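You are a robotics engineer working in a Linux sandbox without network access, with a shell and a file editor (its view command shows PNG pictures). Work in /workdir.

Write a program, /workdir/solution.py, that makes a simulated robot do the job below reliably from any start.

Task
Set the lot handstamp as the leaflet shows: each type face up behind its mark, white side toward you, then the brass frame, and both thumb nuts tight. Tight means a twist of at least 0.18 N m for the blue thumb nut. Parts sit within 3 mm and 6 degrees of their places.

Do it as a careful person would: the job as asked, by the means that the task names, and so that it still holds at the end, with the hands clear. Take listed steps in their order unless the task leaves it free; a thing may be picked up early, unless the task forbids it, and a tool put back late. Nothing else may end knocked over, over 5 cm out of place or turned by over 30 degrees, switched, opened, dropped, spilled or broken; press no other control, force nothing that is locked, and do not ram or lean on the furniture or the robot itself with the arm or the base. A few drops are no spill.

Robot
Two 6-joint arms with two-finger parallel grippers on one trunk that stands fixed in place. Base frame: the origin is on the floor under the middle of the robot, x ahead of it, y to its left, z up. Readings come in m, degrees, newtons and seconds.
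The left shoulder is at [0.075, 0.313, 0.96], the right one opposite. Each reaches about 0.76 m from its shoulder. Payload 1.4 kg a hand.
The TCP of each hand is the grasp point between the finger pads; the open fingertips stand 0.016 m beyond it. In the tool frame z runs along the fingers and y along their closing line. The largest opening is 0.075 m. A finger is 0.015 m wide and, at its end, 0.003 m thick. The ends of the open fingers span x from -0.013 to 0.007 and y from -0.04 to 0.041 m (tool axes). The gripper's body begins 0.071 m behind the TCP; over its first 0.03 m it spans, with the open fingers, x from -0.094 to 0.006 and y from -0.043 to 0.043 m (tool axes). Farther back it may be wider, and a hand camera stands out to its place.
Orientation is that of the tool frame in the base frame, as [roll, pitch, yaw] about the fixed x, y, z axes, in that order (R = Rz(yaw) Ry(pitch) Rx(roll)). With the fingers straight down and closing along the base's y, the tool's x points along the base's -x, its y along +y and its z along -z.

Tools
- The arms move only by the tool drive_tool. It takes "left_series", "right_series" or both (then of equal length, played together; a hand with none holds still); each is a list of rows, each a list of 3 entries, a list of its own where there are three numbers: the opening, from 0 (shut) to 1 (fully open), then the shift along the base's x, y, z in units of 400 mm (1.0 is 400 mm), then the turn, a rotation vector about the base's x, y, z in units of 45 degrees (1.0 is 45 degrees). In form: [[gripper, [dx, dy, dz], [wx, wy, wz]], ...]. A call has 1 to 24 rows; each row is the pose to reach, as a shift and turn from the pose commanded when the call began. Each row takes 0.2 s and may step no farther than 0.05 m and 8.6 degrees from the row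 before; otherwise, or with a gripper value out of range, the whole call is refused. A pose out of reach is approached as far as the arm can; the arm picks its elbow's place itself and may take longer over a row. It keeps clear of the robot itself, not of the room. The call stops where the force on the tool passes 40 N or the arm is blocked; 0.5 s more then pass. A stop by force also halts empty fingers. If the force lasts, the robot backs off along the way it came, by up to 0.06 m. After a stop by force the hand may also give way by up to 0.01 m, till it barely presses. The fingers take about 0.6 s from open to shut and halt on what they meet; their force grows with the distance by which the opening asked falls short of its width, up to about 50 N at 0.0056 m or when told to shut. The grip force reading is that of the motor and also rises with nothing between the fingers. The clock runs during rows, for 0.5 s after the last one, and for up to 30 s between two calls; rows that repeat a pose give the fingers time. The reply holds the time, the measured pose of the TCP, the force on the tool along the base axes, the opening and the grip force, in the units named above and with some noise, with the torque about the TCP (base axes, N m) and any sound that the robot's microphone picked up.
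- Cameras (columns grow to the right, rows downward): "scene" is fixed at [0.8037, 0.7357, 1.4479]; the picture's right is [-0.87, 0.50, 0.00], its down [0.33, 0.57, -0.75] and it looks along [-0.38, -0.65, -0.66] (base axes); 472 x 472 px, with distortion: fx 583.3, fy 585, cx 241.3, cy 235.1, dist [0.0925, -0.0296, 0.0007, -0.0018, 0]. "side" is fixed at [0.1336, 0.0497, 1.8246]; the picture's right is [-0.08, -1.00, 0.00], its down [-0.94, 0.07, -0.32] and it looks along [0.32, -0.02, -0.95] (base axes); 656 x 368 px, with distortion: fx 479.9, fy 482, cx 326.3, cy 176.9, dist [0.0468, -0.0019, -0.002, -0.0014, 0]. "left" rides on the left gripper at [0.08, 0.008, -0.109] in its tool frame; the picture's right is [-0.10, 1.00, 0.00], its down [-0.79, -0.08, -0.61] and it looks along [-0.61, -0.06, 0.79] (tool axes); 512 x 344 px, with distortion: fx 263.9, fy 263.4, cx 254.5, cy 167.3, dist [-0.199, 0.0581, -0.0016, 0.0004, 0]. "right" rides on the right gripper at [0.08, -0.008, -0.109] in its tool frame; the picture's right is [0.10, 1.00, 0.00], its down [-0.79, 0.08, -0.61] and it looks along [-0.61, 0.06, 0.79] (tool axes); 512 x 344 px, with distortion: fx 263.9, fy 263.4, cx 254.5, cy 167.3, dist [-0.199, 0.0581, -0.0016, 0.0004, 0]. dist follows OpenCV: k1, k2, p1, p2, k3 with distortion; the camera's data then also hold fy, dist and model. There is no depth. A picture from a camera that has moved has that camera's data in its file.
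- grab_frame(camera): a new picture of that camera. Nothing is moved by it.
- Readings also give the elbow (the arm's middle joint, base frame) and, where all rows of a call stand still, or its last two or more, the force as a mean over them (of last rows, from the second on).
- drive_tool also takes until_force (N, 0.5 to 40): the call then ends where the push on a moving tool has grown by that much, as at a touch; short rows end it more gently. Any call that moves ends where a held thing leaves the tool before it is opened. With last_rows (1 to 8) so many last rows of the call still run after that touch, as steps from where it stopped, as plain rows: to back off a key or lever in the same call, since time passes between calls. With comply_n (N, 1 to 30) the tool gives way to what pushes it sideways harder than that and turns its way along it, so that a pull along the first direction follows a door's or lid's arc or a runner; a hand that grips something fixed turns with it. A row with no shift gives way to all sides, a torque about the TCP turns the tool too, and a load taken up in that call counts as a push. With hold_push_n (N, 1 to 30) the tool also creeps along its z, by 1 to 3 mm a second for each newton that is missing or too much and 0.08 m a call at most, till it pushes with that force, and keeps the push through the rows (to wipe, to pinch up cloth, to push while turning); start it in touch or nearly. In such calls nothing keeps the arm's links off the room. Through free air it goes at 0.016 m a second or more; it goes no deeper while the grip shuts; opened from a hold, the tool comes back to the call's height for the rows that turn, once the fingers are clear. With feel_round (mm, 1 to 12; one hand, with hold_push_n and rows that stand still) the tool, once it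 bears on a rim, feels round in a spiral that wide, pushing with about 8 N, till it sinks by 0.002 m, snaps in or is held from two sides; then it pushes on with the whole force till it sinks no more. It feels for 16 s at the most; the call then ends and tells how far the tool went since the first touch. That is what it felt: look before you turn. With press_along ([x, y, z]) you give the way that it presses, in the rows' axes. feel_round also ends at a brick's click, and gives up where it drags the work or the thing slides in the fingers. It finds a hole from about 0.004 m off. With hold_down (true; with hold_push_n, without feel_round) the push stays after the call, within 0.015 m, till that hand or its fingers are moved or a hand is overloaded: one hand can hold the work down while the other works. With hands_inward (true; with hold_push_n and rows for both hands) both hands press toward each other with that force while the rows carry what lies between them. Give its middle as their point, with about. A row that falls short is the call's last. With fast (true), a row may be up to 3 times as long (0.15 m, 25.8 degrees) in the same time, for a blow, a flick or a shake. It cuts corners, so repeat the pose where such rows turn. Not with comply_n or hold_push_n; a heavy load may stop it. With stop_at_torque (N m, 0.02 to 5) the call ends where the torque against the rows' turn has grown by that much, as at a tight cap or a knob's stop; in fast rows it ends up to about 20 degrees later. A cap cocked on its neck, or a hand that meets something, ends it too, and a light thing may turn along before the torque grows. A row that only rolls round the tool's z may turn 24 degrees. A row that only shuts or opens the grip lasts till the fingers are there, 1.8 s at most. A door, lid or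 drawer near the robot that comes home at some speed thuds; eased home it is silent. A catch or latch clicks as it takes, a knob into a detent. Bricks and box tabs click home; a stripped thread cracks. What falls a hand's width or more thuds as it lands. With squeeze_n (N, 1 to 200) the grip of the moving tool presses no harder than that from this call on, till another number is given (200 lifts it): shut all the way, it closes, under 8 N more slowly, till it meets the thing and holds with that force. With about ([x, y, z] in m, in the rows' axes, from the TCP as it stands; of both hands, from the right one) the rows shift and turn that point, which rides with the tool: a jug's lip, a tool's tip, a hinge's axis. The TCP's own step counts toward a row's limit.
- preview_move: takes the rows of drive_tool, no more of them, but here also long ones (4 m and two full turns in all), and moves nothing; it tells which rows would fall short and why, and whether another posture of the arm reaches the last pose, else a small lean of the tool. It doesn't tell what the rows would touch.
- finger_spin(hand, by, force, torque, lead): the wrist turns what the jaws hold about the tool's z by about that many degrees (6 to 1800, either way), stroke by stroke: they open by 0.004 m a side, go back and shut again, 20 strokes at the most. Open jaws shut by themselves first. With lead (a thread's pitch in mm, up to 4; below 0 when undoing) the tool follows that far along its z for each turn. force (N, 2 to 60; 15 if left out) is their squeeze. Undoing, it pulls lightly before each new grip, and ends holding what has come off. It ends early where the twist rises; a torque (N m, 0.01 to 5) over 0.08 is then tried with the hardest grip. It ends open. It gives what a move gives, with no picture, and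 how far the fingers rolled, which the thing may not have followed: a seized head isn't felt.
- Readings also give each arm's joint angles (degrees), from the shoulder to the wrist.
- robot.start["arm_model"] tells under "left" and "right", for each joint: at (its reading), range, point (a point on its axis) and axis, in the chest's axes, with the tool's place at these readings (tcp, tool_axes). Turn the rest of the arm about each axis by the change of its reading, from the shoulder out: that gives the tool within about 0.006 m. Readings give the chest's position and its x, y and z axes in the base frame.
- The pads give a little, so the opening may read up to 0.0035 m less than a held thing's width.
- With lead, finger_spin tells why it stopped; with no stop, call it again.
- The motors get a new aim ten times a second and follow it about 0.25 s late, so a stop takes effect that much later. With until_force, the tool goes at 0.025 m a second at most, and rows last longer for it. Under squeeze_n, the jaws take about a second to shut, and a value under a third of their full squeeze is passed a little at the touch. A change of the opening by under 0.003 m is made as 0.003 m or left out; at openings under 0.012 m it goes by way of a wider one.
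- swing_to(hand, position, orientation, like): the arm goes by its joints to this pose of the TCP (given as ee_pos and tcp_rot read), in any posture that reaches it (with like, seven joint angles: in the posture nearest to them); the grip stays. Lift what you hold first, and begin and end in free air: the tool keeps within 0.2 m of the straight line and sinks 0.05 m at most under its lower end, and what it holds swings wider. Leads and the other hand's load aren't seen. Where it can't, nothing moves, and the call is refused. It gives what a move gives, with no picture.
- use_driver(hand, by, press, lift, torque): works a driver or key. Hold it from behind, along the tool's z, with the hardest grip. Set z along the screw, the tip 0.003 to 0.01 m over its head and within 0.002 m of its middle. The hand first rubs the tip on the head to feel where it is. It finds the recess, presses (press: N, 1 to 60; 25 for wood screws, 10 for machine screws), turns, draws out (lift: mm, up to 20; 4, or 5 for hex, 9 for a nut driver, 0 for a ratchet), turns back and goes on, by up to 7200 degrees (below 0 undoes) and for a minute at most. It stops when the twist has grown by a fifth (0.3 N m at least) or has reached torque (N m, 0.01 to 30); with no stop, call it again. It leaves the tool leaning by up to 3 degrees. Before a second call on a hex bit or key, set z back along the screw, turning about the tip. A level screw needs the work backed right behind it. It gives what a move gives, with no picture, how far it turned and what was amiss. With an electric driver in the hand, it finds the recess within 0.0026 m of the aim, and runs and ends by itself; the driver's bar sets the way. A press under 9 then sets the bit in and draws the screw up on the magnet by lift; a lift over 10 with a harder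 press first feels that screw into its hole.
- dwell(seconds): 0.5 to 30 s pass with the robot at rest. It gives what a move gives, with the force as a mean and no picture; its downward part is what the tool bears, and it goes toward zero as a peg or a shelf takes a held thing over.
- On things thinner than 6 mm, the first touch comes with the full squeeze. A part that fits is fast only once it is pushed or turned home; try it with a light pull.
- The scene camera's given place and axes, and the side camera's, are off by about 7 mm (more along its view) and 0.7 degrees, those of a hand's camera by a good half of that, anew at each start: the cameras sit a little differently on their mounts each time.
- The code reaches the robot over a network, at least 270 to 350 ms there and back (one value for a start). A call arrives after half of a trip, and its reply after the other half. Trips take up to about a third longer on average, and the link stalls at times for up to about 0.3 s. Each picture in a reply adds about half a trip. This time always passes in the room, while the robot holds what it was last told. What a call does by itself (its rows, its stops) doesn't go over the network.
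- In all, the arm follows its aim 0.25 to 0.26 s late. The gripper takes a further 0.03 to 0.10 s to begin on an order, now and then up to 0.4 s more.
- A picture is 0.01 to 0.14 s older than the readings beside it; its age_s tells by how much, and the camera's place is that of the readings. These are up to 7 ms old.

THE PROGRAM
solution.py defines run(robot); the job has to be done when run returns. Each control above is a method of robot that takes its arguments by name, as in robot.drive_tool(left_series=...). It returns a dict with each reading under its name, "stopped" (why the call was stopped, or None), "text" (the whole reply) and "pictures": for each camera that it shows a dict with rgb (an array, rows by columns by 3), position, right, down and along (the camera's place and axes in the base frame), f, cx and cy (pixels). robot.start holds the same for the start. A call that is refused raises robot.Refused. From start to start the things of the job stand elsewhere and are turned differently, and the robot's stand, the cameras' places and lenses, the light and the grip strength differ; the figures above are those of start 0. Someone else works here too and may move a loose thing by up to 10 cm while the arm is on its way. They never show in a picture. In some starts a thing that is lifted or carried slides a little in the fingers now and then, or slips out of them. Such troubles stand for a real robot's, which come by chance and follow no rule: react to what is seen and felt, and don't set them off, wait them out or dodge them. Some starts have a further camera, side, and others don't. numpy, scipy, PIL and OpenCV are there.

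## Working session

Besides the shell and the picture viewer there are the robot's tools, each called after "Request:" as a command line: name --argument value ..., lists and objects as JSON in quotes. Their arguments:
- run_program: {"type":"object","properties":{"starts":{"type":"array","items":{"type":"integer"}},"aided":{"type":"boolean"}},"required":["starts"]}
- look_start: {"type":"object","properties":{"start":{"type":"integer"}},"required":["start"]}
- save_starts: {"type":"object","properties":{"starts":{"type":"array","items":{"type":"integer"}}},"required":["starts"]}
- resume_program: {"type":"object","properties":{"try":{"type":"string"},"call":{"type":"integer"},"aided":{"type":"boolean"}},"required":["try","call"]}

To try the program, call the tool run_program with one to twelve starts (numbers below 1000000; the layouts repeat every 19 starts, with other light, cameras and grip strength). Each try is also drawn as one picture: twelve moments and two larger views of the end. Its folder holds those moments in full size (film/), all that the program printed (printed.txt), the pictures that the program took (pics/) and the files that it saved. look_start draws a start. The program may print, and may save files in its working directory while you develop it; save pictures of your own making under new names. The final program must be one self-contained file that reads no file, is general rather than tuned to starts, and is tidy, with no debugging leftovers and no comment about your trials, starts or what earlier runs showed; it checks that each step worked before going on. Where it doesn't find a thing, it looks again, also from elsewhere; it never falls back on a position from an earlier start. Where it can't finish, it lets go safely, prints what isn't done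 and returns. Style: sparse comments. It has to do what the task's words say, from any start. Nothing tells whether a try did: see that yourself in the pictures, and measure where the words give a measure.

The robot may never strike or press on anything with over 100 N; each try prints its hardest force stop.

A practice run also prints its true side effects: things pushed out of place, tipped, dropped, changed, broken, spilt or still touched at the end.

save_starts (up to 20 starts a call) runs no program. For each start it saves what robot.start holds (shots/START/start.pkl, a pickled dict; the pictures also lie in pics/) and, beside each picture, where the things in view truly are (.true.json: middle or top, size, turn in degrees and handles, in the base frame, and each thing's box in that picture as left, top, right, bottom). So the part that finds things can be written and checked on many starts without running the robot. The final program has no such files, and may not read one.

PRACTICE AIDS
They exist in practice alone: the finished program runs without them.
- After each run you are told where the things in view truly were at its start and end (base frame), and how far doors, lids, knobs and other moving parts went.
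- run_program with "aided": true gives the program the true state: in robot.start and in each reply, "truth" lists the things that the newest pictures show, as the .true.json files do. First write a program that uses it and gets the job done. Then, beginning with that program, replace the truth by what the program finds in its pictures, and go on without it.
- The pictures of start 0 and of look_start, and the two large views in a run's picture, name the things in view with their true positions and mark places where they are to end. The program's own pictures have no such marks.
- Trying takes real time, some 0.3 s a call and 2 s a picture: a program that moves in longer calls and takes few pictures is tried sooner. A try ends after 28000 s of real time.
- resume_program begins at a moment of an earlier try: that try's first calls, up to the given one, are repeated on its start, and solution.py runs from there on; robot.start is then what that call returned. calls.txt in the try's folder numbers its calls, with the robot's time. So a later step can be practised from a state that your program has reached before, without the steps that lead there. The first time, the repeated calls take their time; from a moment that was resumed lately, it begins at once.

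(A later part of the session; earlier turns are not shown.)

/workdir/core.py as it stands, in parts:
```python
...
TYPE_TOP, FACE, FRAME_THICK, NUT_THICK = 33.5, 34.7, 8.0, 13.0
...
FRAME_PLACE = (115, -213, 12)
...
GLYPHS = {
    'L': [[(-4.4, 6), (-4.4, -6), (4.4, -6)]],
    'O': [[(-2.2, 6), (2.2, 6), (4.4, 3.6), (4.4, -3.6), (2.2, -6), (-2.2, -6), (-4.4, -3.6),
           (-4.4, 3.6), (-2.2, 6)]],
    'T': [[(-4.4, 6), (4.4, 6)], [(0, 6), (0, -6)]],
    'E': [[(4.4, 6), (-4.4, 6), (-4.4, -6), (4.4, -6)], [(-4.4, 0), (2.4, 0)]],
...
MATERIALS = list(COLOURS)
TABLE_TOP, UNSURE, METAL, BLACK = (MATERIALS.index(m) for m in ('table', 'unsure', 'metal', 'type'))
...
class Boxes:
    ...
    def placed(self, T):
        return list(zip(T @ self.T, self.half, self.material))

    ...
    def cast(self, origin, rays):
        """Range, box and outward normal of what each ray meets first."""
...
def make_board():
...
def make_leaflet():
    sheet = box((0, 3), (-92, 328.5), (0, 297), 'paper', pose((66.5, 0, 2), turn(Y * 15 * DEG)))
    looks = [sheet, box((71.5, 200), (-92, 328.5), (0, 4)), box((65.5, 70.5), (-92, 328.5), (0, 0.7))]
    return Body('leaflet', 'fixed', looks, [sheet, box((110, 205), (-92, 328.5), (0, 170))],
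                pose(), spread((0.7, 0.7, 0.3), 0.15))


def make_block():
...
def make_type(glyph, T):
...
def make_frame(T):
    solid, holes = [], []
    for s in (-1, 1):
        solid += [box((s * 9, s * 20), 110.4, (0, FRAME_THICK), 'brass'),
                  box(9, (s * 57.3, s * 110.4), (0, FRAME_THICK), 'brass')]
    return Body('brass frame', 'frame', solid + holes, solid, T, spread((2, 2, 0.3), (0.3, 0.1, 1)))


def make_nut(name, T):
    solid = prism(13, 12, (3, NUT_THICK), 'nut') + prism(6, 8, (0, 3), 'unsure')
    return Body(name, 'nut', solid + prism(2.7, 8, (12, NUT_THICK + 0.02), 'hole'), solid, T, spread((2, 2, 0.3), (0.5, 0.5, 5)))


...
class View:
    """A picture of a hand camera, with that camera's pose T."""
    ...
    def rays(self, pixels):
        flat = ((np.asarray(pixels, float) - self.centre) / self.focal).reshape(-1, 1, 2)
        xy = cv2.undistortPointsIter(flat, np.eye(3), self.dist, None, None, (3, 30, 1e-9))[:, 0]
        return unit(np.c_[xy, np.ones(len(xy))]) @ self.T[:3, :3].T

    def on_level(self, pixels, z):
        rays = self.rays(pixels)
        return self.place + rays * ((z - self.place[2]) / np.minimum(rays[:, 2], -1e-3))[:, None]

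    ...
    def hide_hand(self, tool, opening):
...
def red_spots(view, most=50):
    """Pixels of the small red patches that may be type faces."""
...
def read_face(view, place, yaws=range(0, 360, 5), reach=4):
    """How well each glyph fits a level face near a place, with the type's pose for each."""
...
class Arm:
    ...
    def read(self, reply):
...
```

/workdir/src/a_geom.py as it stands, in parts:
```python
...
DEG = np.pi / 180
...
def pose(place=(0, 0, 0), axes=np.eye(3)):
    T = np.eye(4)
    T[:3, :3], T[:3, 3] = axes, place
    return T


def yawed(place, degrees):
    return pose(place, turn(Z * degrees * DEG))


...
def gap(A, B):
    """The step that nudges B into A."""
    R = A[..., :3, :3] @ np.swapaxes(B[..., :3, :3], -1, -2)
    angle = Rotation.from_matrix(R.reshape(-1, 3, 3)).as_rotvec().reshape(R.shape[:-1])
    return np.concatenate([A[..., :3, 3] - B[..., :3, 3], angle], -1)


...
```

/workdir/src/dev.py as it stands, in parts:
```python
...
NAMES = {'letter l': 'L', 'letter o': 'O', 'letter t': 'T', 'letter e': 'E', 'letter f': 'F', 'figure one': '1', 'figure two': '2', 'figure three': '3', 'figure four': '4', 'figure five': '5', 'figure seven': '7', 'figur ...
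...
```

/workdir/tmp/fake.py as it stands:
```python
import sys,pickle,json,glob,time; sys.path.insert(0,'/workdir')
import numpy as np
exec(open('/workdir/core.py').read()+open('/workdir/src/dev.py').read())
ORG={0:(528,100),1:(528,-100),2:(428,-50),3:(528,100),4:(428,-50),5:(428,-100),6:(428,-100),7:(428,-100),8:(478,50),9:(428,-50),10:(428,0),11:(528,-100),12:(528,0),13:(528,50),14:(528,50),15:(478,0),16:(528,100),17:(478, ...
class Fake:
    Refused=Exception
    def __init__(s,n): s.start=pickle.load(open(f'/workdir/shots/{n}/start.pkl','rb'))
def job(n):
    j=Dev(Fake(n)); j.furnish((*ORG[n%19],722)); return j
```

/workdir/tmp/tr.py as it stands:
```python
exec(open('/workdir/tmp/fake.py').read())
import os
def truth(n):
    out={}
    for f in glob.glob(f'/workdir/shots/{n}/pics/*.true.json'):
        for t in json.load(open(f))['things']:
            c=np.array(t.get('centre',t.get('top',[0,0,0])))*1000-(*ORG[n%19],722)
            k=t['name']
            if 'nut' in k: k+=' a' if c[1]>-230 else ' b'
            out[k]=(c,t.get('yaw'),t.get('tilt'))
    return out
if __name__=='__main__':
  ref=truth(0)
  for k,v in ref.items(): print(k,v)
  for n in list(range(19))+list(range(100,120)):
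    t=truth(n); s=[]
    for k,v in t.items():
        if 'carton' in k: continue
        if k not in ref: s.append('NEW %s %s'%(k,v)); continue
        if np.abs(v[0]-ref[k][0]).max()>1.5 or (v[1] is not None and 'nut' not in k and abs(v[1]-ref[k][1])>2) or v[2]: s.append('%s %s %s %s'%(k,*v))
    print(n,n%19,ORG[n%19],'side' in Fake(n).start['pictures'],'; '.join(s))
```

View /workdir/tmp/m.jpg

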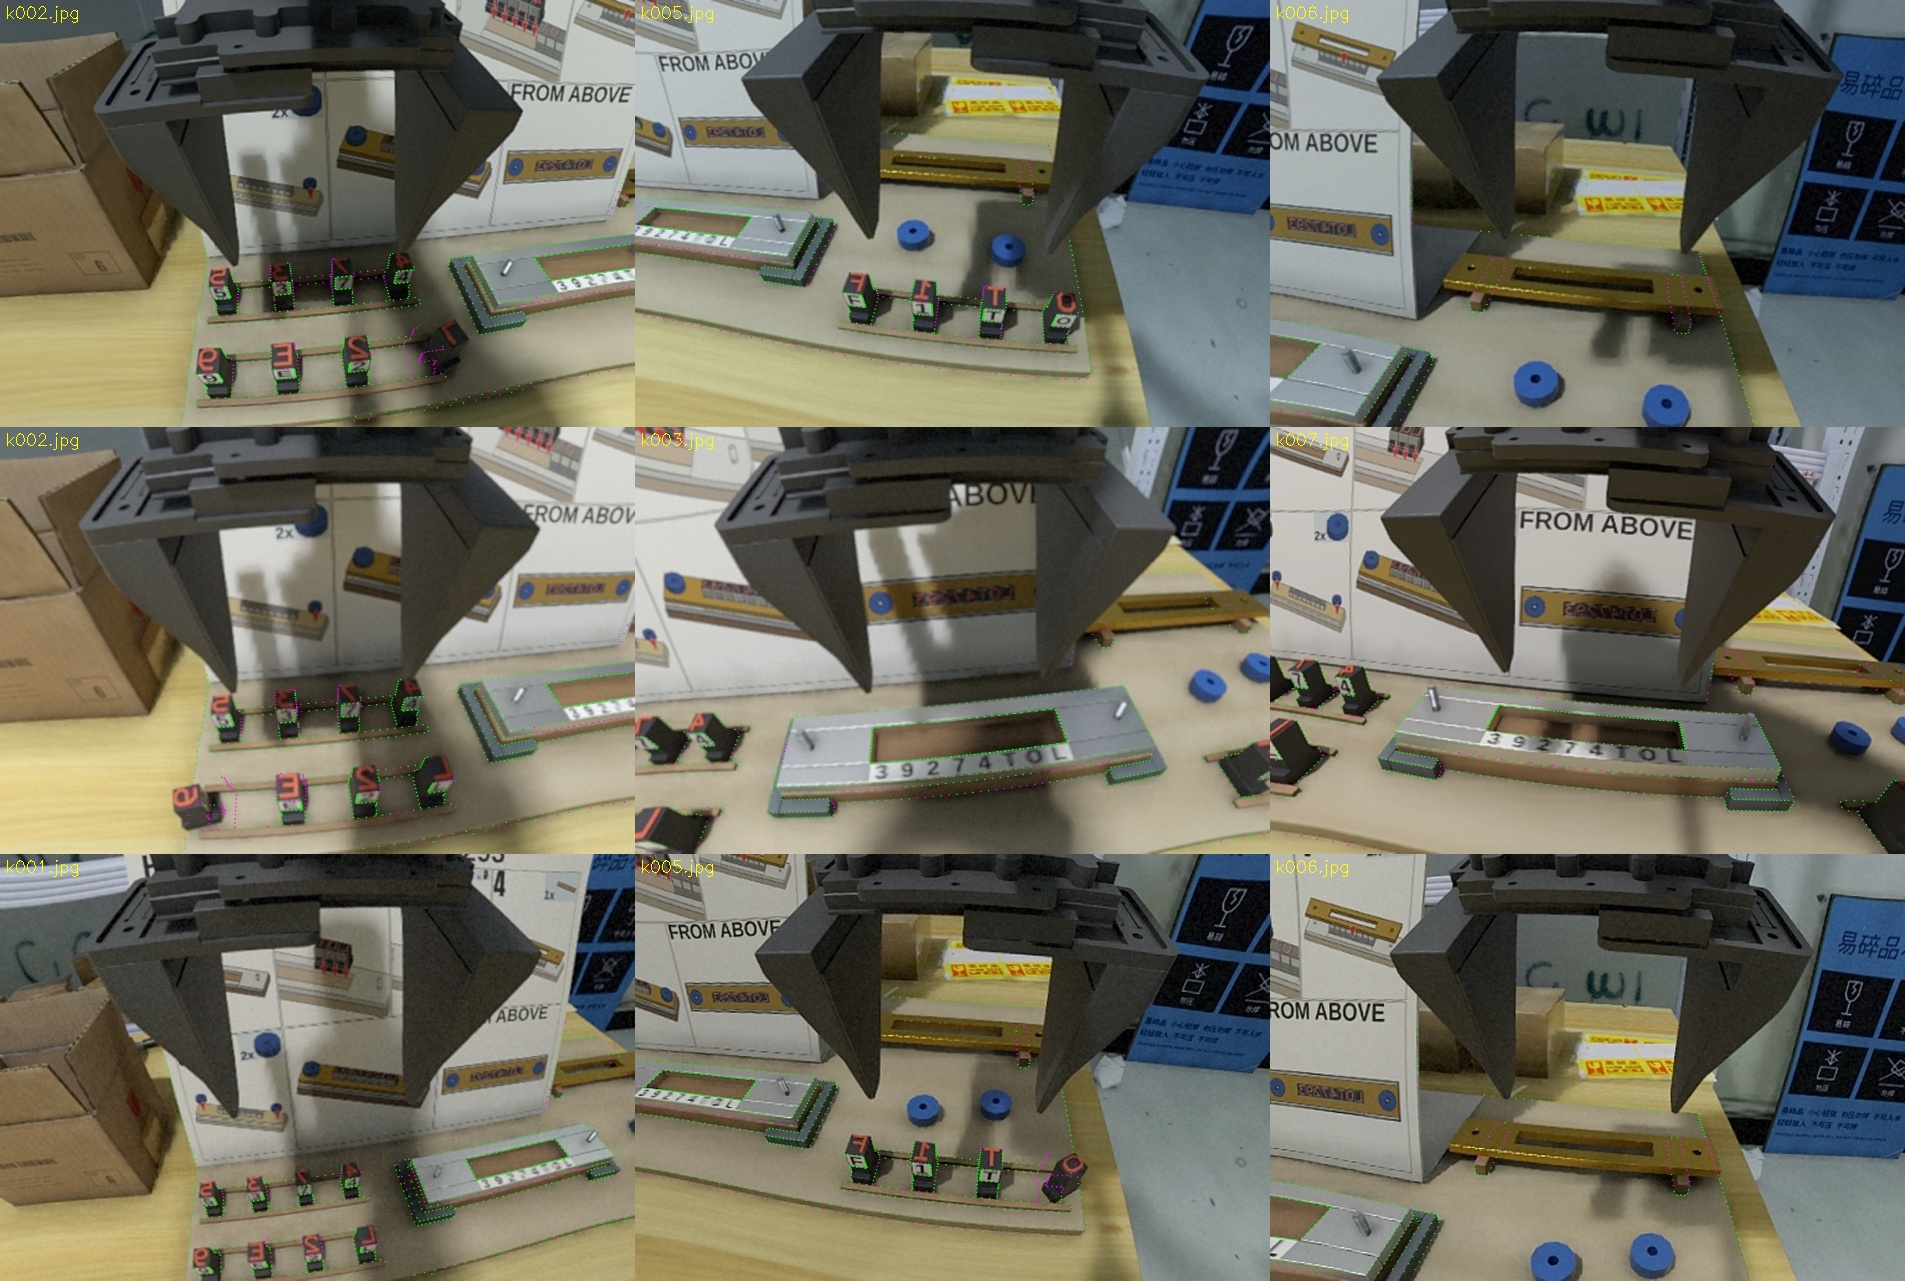

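```bash
cd /workdir; cat > tmp/lk.py <<'E'
__name__='lk'
exec(open('/workdir/tmp/tr.py').read())
def load(run,k):
    p=pickle.load(open(f'/workdir/runs/{run}/k{k:03d}.pkl','rb'))
    v=View(p['pic'],p['T']); v.hide_hand(p['T']@inv(p['mount']),p['opening']); return v,p
def true_bodies(n):
    P = {'L': (-45, 173), '2': (-45, 217), 'E': (-45, 261), '9': (-45, 305), 'F': (-45, -173), '1': (-45, -217), 'T': (-45, -261), 'O': (-45, -305), '4': (17, 173), '7': (17, 217), '3': (17, 261), '5': (17, 305)}
    B={g:make_type(g,pose((*p,0))) for g,p in P.items()}
    for k,(c,yaw,tilt) in truth(n).items():
        if k.endswith('type'): B[NAMES[k[:-5]]].T=yawed((c[0],c[1],max(round(c[2]-18),0)),yaw+90)
        if 'nut' in k: B[k]=make_nut('nut',yawed((c[0],c[1],0),yaw+90))
    B['frame']=make_frame(pose(FRAME_PLACE))
    return B
RUNS=[('031_start%d'%n,n) for n in (100,103,106,108,111,114)]
E
cat > tmp/v1.py <<'E'
exec(open('/workdir/tmp/lk.py').read())
G=list(GLYPHS); S={}
for run,n in RUNS:
    B=true_bodies(n)
    for k in (1,2,4,5):
        v,p=load(run,k); v.range=220 if k in (2,5) else 300; px=red_spots(v); P=v.on_level(px,FACE); out=[]; t=time.time()
        for q in P:
            if not(-200<q[0]<70 and abs(q[1])<340): continue
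            f,Ts=read_face(v,q); o=np.argsort(-f); g=G[o[0]]; e=gap(Ts[o[0]],B[g].T)
            near=min(B.values(),key=lambda b:norm(b.T[:2,3]-q[:2]))
            out.append('%s%d/%s%d'%(g,f[o[0]]*100,G[o[1]],f[o[1]]*100)+('' if norm(e[:2])<2.5 and abs(e[5])<10*DEG else '!%s(%d,%d)'%(near.name[-1],norm(near.T[:2,3]-q[:2]),e[5]/DEG)))
        print(n,k,' '.join(out),'%.1fs'%(time.time()-t))
E
python tmp/v1.py
cat > tmp/v2.py <<'E'
exec(open('/workdir/tmp/lk.py').read())
S={}
for run,n in RUNS:
    B=true_bodies(n); scene=Boxes([b for body in [make_board(),make_block(),make_leaflet(),*B.values()] for b in body.looks.placed(body.T)])
    for k in range(1,8):
        v,p=load(run,k); uv=np.stack(np.meshgrid(np.arange(2,510,3),np.arange(2,200,3)),-1).reshape(-1,2); uv=uv[v.hidden[uv[:,1],uv[:,0]]==0]
        r,f,nn=scene.cast(v.place,v.rays(uv)); m=np.where(r<400,scene.material[f],UNSURE); L=np.log(v.smooth[uv[:,1],uv[:,0]]+10)
        ref=np.median(L[m==1],0); ref[:]+=np.percentile(L[m==1].mean(1),75)-ref.mean()
        if k==2: print(n,np.exp(ref)-10)
        L=L-ref
        for i,name in enumerate(MATERIALS):
            for up in (0,1): S.setdefault((name,up),[]).append(L[(m==i)&((nn[:,2]>.7)==up)])
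np.set_printoptions(precision=2)
for k,L in S.items():
    L=np.vstack(L)
    if len(L)>50: print('%-14s'%str(k),len(L),*[np.percentile(x,(3,15,50,85,97)) for x in (L.mean(1),L[:,0]-L[:,1],L[:,1]-L[:,2])])
E
python tmp/v2.py
```

```text
100 1 991/F72 E91/383 295/481 584/979 391/180 496/T77 796/T89 L93/787 F72/L60!4(105,-100) 480/T70!4(133,-95) F80/L67!F(144,-160) T87/F87!t(103,-50) 174/L73!2(23,-84) L79/178!9(22,-80) 178/T73!E(22,-84) 181/L79!5(29,-84) 174/772!L(28,-84) 183/T75!3(22,100) 1.3s
100 2 992/469 E94/378 291/478 586/979 389/777 494/T75 795/L88 L87/782 F74/L70!4(103,-120) T67/F64!4(138,94) 178/L76!F(161,-90) 174/L71!9(26,94) 178/L70!4(40,180) L81/F81!t(115,-19) 177/L71!E(24,-84) 174/L70!L(27,-84) 180/T75!E(31,-84) 178/T74!2(28,94) 180/L74!9(30,-80) 1.0s
100 4 F94/483 O92/763 197/T89 T96/190 494/F87 L73/F72!4(122,0) F80/173!4(144,-110) F69/E67!F(158,-140) T79/L78!t(66,9) 781/L78!F(57,149) 179/T74!T(27,94) 180/L78!O(29,-80) F78/L77!F(94,59) 180/L75!F(27,-90) 0.8s
100 5 F93/477 192/T84 O85/772!O(3,180) T95/187 F72/T70!t(39,115) F71/L64!4(134,-40) L75/F73!F(156,-50) F77/L75!F(83,54) 175/L70!O(30,94) 177/L70!T(29,94) 176/L71!1(30,94) 0.6s
103 1 987/F75 185/384!3(1,0) 494/T78 F81/978!5(0,140) E87/382 293/L80 792/T90 L94/787 F74/T70!4(122,-100) F69/968!4(141,-115) 374/E74!4(163,89) F68/E65!F(156,-120) 782/180!L(56,59) 185/L78!4(59,4) L73/F73!L(24,-50) 180/L79!L(95,89) 0.9s
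103 2 293/175 386/L76 580/975 493/T73 989/466 E92/377 L85/785 791/L87 F71/L63!4(118,-100) 168/F67!4(150,-84) F75/L72!F(174,-125) L74/172!2(24,-80) 174/L69!E(24,-84) 0.8s
103 4 O94/765 F92/485 197/T91 T96/188 L91/789!L(2,-14) 494/F88!4(1,-130) 792/L90 F75/T72!4(136,-90) T81/L80!t(67,0) F75/E69!F(169,-115) F73/L70!F(128,-169) L79/F78!F(99,125) 0.7s
103 5 F93/477 O81/773!O(3,180) 195/T87 T96/189 474/F71!t(37,-24) L69/F67!4(147,14) F70/E70!F(154,-125) 176/L75!F(80,-84) 173/L72!O(31,-84) 173/L72!1(30,94) 173/L72!T(29,-84) 0.6s
106 1 E83/377 293/480 983/475 F79/477!5(0,140) 384/L84 494/T76 787/L84!L(5,149) 789/T88 181/T76!2(35,-84) 178/T71!L(36,94) L79/F69!4(120,-69) F78/E71!4(137,-120) F84/T80!t(108,94) L77/F76!F(165,-54) F77/L75!L(91,50) 182/T74!2(23,94) F75/L73!L(110,50) 183/L75!E(35,-84) 184/T78!2(26,-84) 181/L78!L(22,-90) F81/L77!F(140,70) L78/F78!L(167,125) 1.3s
106 2 E93/376 294/481 991/471 585/978 387/776 494/T71 780/T78!L(5,149) 793/L87 L76/F73!4(119,-50) L72/T69!F(170,-80) 177/T73!2(25,94) 179/T72!9(26,89) 176/T68!L(28,89) 179/T73!E(26,-84) 181/L71!9(28,-84) 175/L74!L(83,89) F82/182!t(116,-84) 0.9s
106 4 F93/481 195/T90 O90/764 T97/187 494/F88!4(0,-130) F77/L72!4(139,-84) F73/469!F(138,-160) L76/F72!F(164,-80) F91/L87!7(4,70) L75/174!O(27,-45) 176/L75!T(26,-84) F78/T77!F(86,75) 0.6s
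106 5 F93/478 192/T83 O91/772!O(3,180) T97/188 T71/F68!t(24,-10) F71/L68!F(132,-120) F77/L73!F(173,-125) F76/175!F(81,70) L71/169!1(29,-75) 0.5s
108 1 990/F74 580/F78 496/T79 E90/382 390/179 294/L80 L90/788 793/T89 F72/164!4(119,-64) F69/E65!4(172,-115) L76/F75!F(143,-90) T86/F83!t(118,-40) 180/T76!4(57,175) L75/F71!2(28,175) L77/T77!L(24,-80) L80/179!7(29,-64) 0.9s
108 2 287/174 585/976 992/468 388/L75 E95/379 L83/783 792/T85 F77/469!4(119,-125) L73/F69!4(155,-59) F80/L70!F(165,-155) 175/T72!2(25,-84) L88/F82!t(128,125) 179/T73!L(51,180) 168/T67!L(27,94) L72/172!E(24,-80) 172/L72!9(27,-84) 174/T71!L(21,-84) 176/L71!L(78,94) 174/T73!2(27,-84) L76/176!9(28,-80) 1.1s
108 4 F94/482 197/T90 O95/166 F89/L87!4(3,59) T97/188 L81/F71!t(46,119) F80/L75!4(146,-105) F77/L71!F(164,-115) F76/E68!F(144,-135) T82/L80!t(83,4) 179/L77!1(28,-84) 179/L78!F(27,-90) 179/L79!T(28,-84) 180/778!F(57,100) F81/L79!F(106,54) 182/L79!O(32,-84) 0.8s
108 5 F93/476 197/T89 O91/775 T98/188 F73/L71!t(42,115) F75/L69!F(131,-130) F75/L73!F(175,-135) 174/L71!T(30,-84) F75/L74!F(92,54) F79/L76!F(149,59) F80/L79!L(146,59) 173/L71!1(30,-84) 0.7s
111 1 496/T78 988/475 582/F77 E91/381 392/779 296/478 L94/T88 794/L90 F86/L80!t(105,89) F74/L65!L(110,-115) F76/L68!L(130,-115) L72/F71!9(31,-107) F73/471!F(166,-105) L71/F70!E(26,107) L71/F70!2(26,107) L72/F70!2(32,-12) 0.9s
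111 2 293/475 991/469 586/978 495/T72 E95/376 387/476 L94/783 791/T86 F71/L64!L(107,-110) F77/L70!L(158,-130) 176/T75!2(26,-84) F84/L82!t(115,89) 177/T71!9(27,-84) L75/175!L(72,-77) 0.8s
111 4 F91/481 O91/766 T95/190 195/T86 495/F87!4(2,-130) F91/190!7(4,70) F81/T78!t(66,-10) F72/369!F(159,-169) 375/F74!L(159,94) 181/L74!T(27,-84) 184/T77!O(29,-84) 181/377!F(58,94) 182/L73!1(27,94) 182/L74!F(28,-84) L80/F79!F(123,-71) 0.9s
111 5 F94/477 O79/773!O(3,180) 195/T87 T96/188 F72/L66!t(45,115) F71/L65!L(163,-110) F73/E72!F(133,-125) 178/T68!T(30,94) 182/T72!O(31,-84) 177/L71!F(54,100) F75/L74!F(87,54) 184/T74!T(21,-84) 178/T69!F(32,94) 178/L67!1(30,-84) 0.8s
114 1 494/T74 583/980 388/777 989/F72 E94/382 290/479 L93/788 793/T87 172/771!4(139,-94) F76/T69!F(170,-115) F72/T66!F(143,80) 179/F77!4(54,4) 0.7s
114 2 292/477 988/471 387/778 580/974 E93/377 493/T70 L89/785 792/L88 F62/E59!4(145,-105) F73/L73!4(119,-115) 176/F75!F(153,-94) 175/T73!L(27,-84) 176/L71!9(25,-84) 176/T69!E(24,94) 181/T75!2(26,94) 175/T74!2(24,94) 181/T70!E(29,-84) 1.0s
114 4 F88/481 194/T90 O89/772!O(3,175) T95/188 F78/T78!t(37,130) F79/L69!4(162,-100) F75/E72!F(146,-115) F79/L70!F(125,-160) T82/L80!t(58,9) 178/L73!T(35,94) L73/172!O(38,-50) F77/L75!F(93,54) F83/176!L(138,45) F76/L75!F(121,54) 177/L74!1(35,-84) L78/F78!F(148,125) L79/779!F(52,-5) F79/L76!F(167,54) 1.1s
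114 5 F90/478 O90/772!O(2,175) 196/T89 T96/188 T73/L71!t(41,-5) F71/L69!F(165,-140) F75/L74!F(80,59) 177/L73!1(29,94) 177/L72!T(29,94) 175/L73!O(30,-84) L81/F79!L(142,130) 0.6s
100 [143.2 133.  106.2]
103 [160.4 147.  118.1]
106 [153.9 148.1 125.9]
108 [134.6 122.7  94.3]
111 [134.1 128.1 102.7]
114 [160.7 151.8 125.8]
('table', 1)   53363 [-1.02 -0.17  0.05  0.14  0.2 ] [-0.01  0.    0.02  0.07  0.17] [0.18 0.21 0.26 0.35 0.41]
('board', 0)   4581 [-1.21 -0.73 -0.56 -0.28 -0.15] [0.01 0.02 0.06 0.08 0.1 ] [0.08 0.15 0.22 0.27 0.31]
('board', 1)   129472 [-1.46 -0.83 -0.1   0.04  0.11] [-0.03 -0.02 -0.    0.01  0.03] [-0.05 -0.03 -0.    0.02  0.06]
('type', 0)    8913 [-2.24 -1.96 -1.67 -1.24 -0.61] [-0.11 -0.07 -0.03  0.03  0.15] [-0.22 -0.16 -0.08  0.    0.11]
('type', 1)    4230 [-2.06 -1.69 -1.15 -0.82 -0.48] [-0.15 -0.11  0.    0.45  0.68] [-0.29 -0.26 -0.18 -0.05  0.04]
('label', 0)   2072 [-1.34 -0.9  -0.39 -0.04  0.08] [-0.07 -0.06 -0.04 -0.02  0.02] [-0.16 -0.14 -0.1  -0.04  0.04]
('red', 0)     603 [-1.73 -1.35 -0.88 -0.52 -0.31] [0.28 0.47 0.64 0.77 0.91] [-0.16 -0.09 -0.02  0.06  0.15]
('red', 1)     1153 [-1.45 -1.09 -0.47 -0.28 -0.18] [0.28 0.45 0.6  0.69 0.77] [-0.11 -0.06 -0.    0.04  0.08]
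('metal', 0)   5616 [-1.   -0.72 -0.35 -0.18  0.01] [-0.08 -0.05 -0.    0.02  0.06] [-0.17 -0.12 -0.    0.07  0.13]
('metal', 1)   17570 [-0.47 -0.21 -0.01  0.15  0.3 ] [-0.16 -0.13 -0.1  -0.08 -0.05] [-0.27 -0.24 -0.21 -0.18 -0.14]
('wood', 0)    10413 [-1.94 -1.58 -0.94 -0.63 -0.32] [-0.02  0.09  0.16  0.2   0.23] [-0.14  0.01  0.15  0.23  0.28]
('wood', 1)    5803 [-1.97 -1.37 -0.52 -0.37 -0.23] [0.01 0.08 0.16 0.18 0.2 ] [-0.09  0.02  0.1   0.14  0.17]
('rail', 0)    2263 [-2.22 -1.75 -0.94 -0.52 -0.33] [0.02 0.06 0.12 0.18 0.24] [-0.03  0.04  0.11  0.19  0.29]
('rail', 1)    6114 [-1.64 -1.1  -0.43 -0.24 -0.18] [0.06 0.09 0.12 0.15 0.17] [0.   0.04 0.07 0.1  0.14]
('cradle', 0)  2408 [-2.17 -1.72 -1.24 -0.93 -0.66] [-0.17 -0.14 -0.09 -0.03  0.  ] [-0.26 -0.22 -0.15 -0.05 -0.01]
('cradle', 1)  3025 [-1.78 -1.05 -0.61 -0.48 -0.38] [-0.19 -0.18 -0.16 -0.12 -0.07] [-0.31 -0.29 -0.27 -0.23 -0.16]
('paper', 0)   53878 [-1.27 -0.77 -0.03  0.2   0.28] [-0.1  -0.09 -0.07 -0.01  0.18] [-0.2  -0.18 -0.16 -0.06  0.51]
('paper', 1)   3878 [-0.98 -0.5   0.1   0.44  0.51] [-0.12 -0.11 -0.09 -0.07 -0.02] [-0.22 -0.2  -0.19 -0.16 -0.13]
('brass', 0)   3525 [-1.76 -1.49 -1.15 -0.88 -0.63] [0.14 0.2  0.26 0.3  0.34] [0.37 0.57 0.87 1.12 1.3 ]
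('brass', 1)   5215 [-1.16 -1.05 -0.94 -0.74 -0.45] [0.05 0.09 0.13 0.16 0.18] [0.19 0.45 0.73 0.84 0.97]
('nut', 0)     1101 [-1.94 -1.46 -1.08 -0.76 -0.45] [-0.56 -0.47 -0.32 -0.14 -0.06] [-0.85 -0.8  -0.67 -0.41 -0.22]
('nut', 1)     2346 [-1.26 -0.88 -0.56 -0.47 -0.26] [-0.7  -0.66 -0.58 -0.38 -0.17] [-0.91 -0.88 -0.83 -0.7  -0.43]
('hole', 1)    108 [-2.17 -1.96 -1.69 -1.18 -0.98] [-0.95 -0.84 -0.65 -0.4  -0.27] [-1.3  -1.18 -1.01 -0.91 -0.82]
('unsure', 0)  11539 [-1.68 -0.88 -0.04  0.19  0.26] [-0.14 -0.09 -0.07  0.11  0.24] [-0.24 -0.19 -0.16  0.13  0.68]
('unsure', 1)  108205 [-2.2  -1.02 -0.29  0.04  0.19] [-0.72 -0.2  -0.09  0.11  0.18] [-0.77 -0.25 -0.13  0.3   0.44]
```

```bash
cd /workdir; grep -rhoE "o[0-9.]+ f[0-9]+ [a-zA-Z].*" runs/0*/printed.txt | sed -E 's/^o[0-9.]+ f[0-9]+ //' | sort | uniq -c | sort -rn | head; cat tmp/pl2.py | head -40
```

```text
      2 the jaws are shut, and hold nothing
      1 the twist at the wrist rose to the torque asked for
      1 the grip shut on nothing
      1 stopped in row 24 (left hand): the held thing left the tool; the commanded pose is now the measured one
      1 stopped in row 20 (right hand): the held thing left the tool; the commanded pose is now the measured one gap 1.13 [-0.6 -0.2 1.1 | 0.1 -0.3 -0.3] (np.int64(70), np.float64(0.9709418910290303))
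      1 stopped in row 10 (right hand): the held thing left the tool; the commanded pose is now the measured one gap 0.98 [-0.4 -0.2 1.0 | 0.1 -0.3 -0.3] (np.int64(77), np.float64(0.979169462824316))
exec(open('/workdir/tmp/fake.py').read())
def gs(g):
    R=g.tool[:3,:3]; yaw=np.degrees(np.arctan2(-R[0,1],R[1,1])); return 'y%d t%d'%(round(yaw),round(np.degrees(np.arcsin(R[2,0]))*-1))
for n in map(int,sys.argv[1:]):
  print('layout',n,ORG[n])
  for d in (1,-1):
    j=job(n); out=[]; t=time.time(); tot=0
    for i,g in enumerate(LINE[::d]):
        b=j.types[g]; goal=pose((0,d*(-49.8+i*PITCH),SLOT_FLOOR))
        c,a,gr,spot=j.plan(b,goal); tot+=c
        out.append('%s %.0f'%(g,c)+('' if a is None else ' %s %s'%(a.side[0],gs(gr)))+('' if spot is None else ' R(%d,%d)'%tuple(spot[:2,3])))
        b.T=goal
    print('  d',d,'%.0f'%tot,' | '.join(out),'%.1fs'%(time.time()-t))
  out=[]
  for b,goal in ((j.frame,pose((0,0,25))),(j.nuts[0],pose((0,94,39))),(j.nuts[1],pose((0,-94,39)))):
        c,a,gr,spot=j.plan(b,goal); b.T=goal
        out.append('%s %.0f'%(b.name,c)+('' if a is None else ' %s %s c%.1f'%(a.side[0],gs(gr),gr.cost))+('' if spot is None else ' R(%d,%d)'%tuple(spot[:2,3])))
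  print('   ',' | '.join(out))
```

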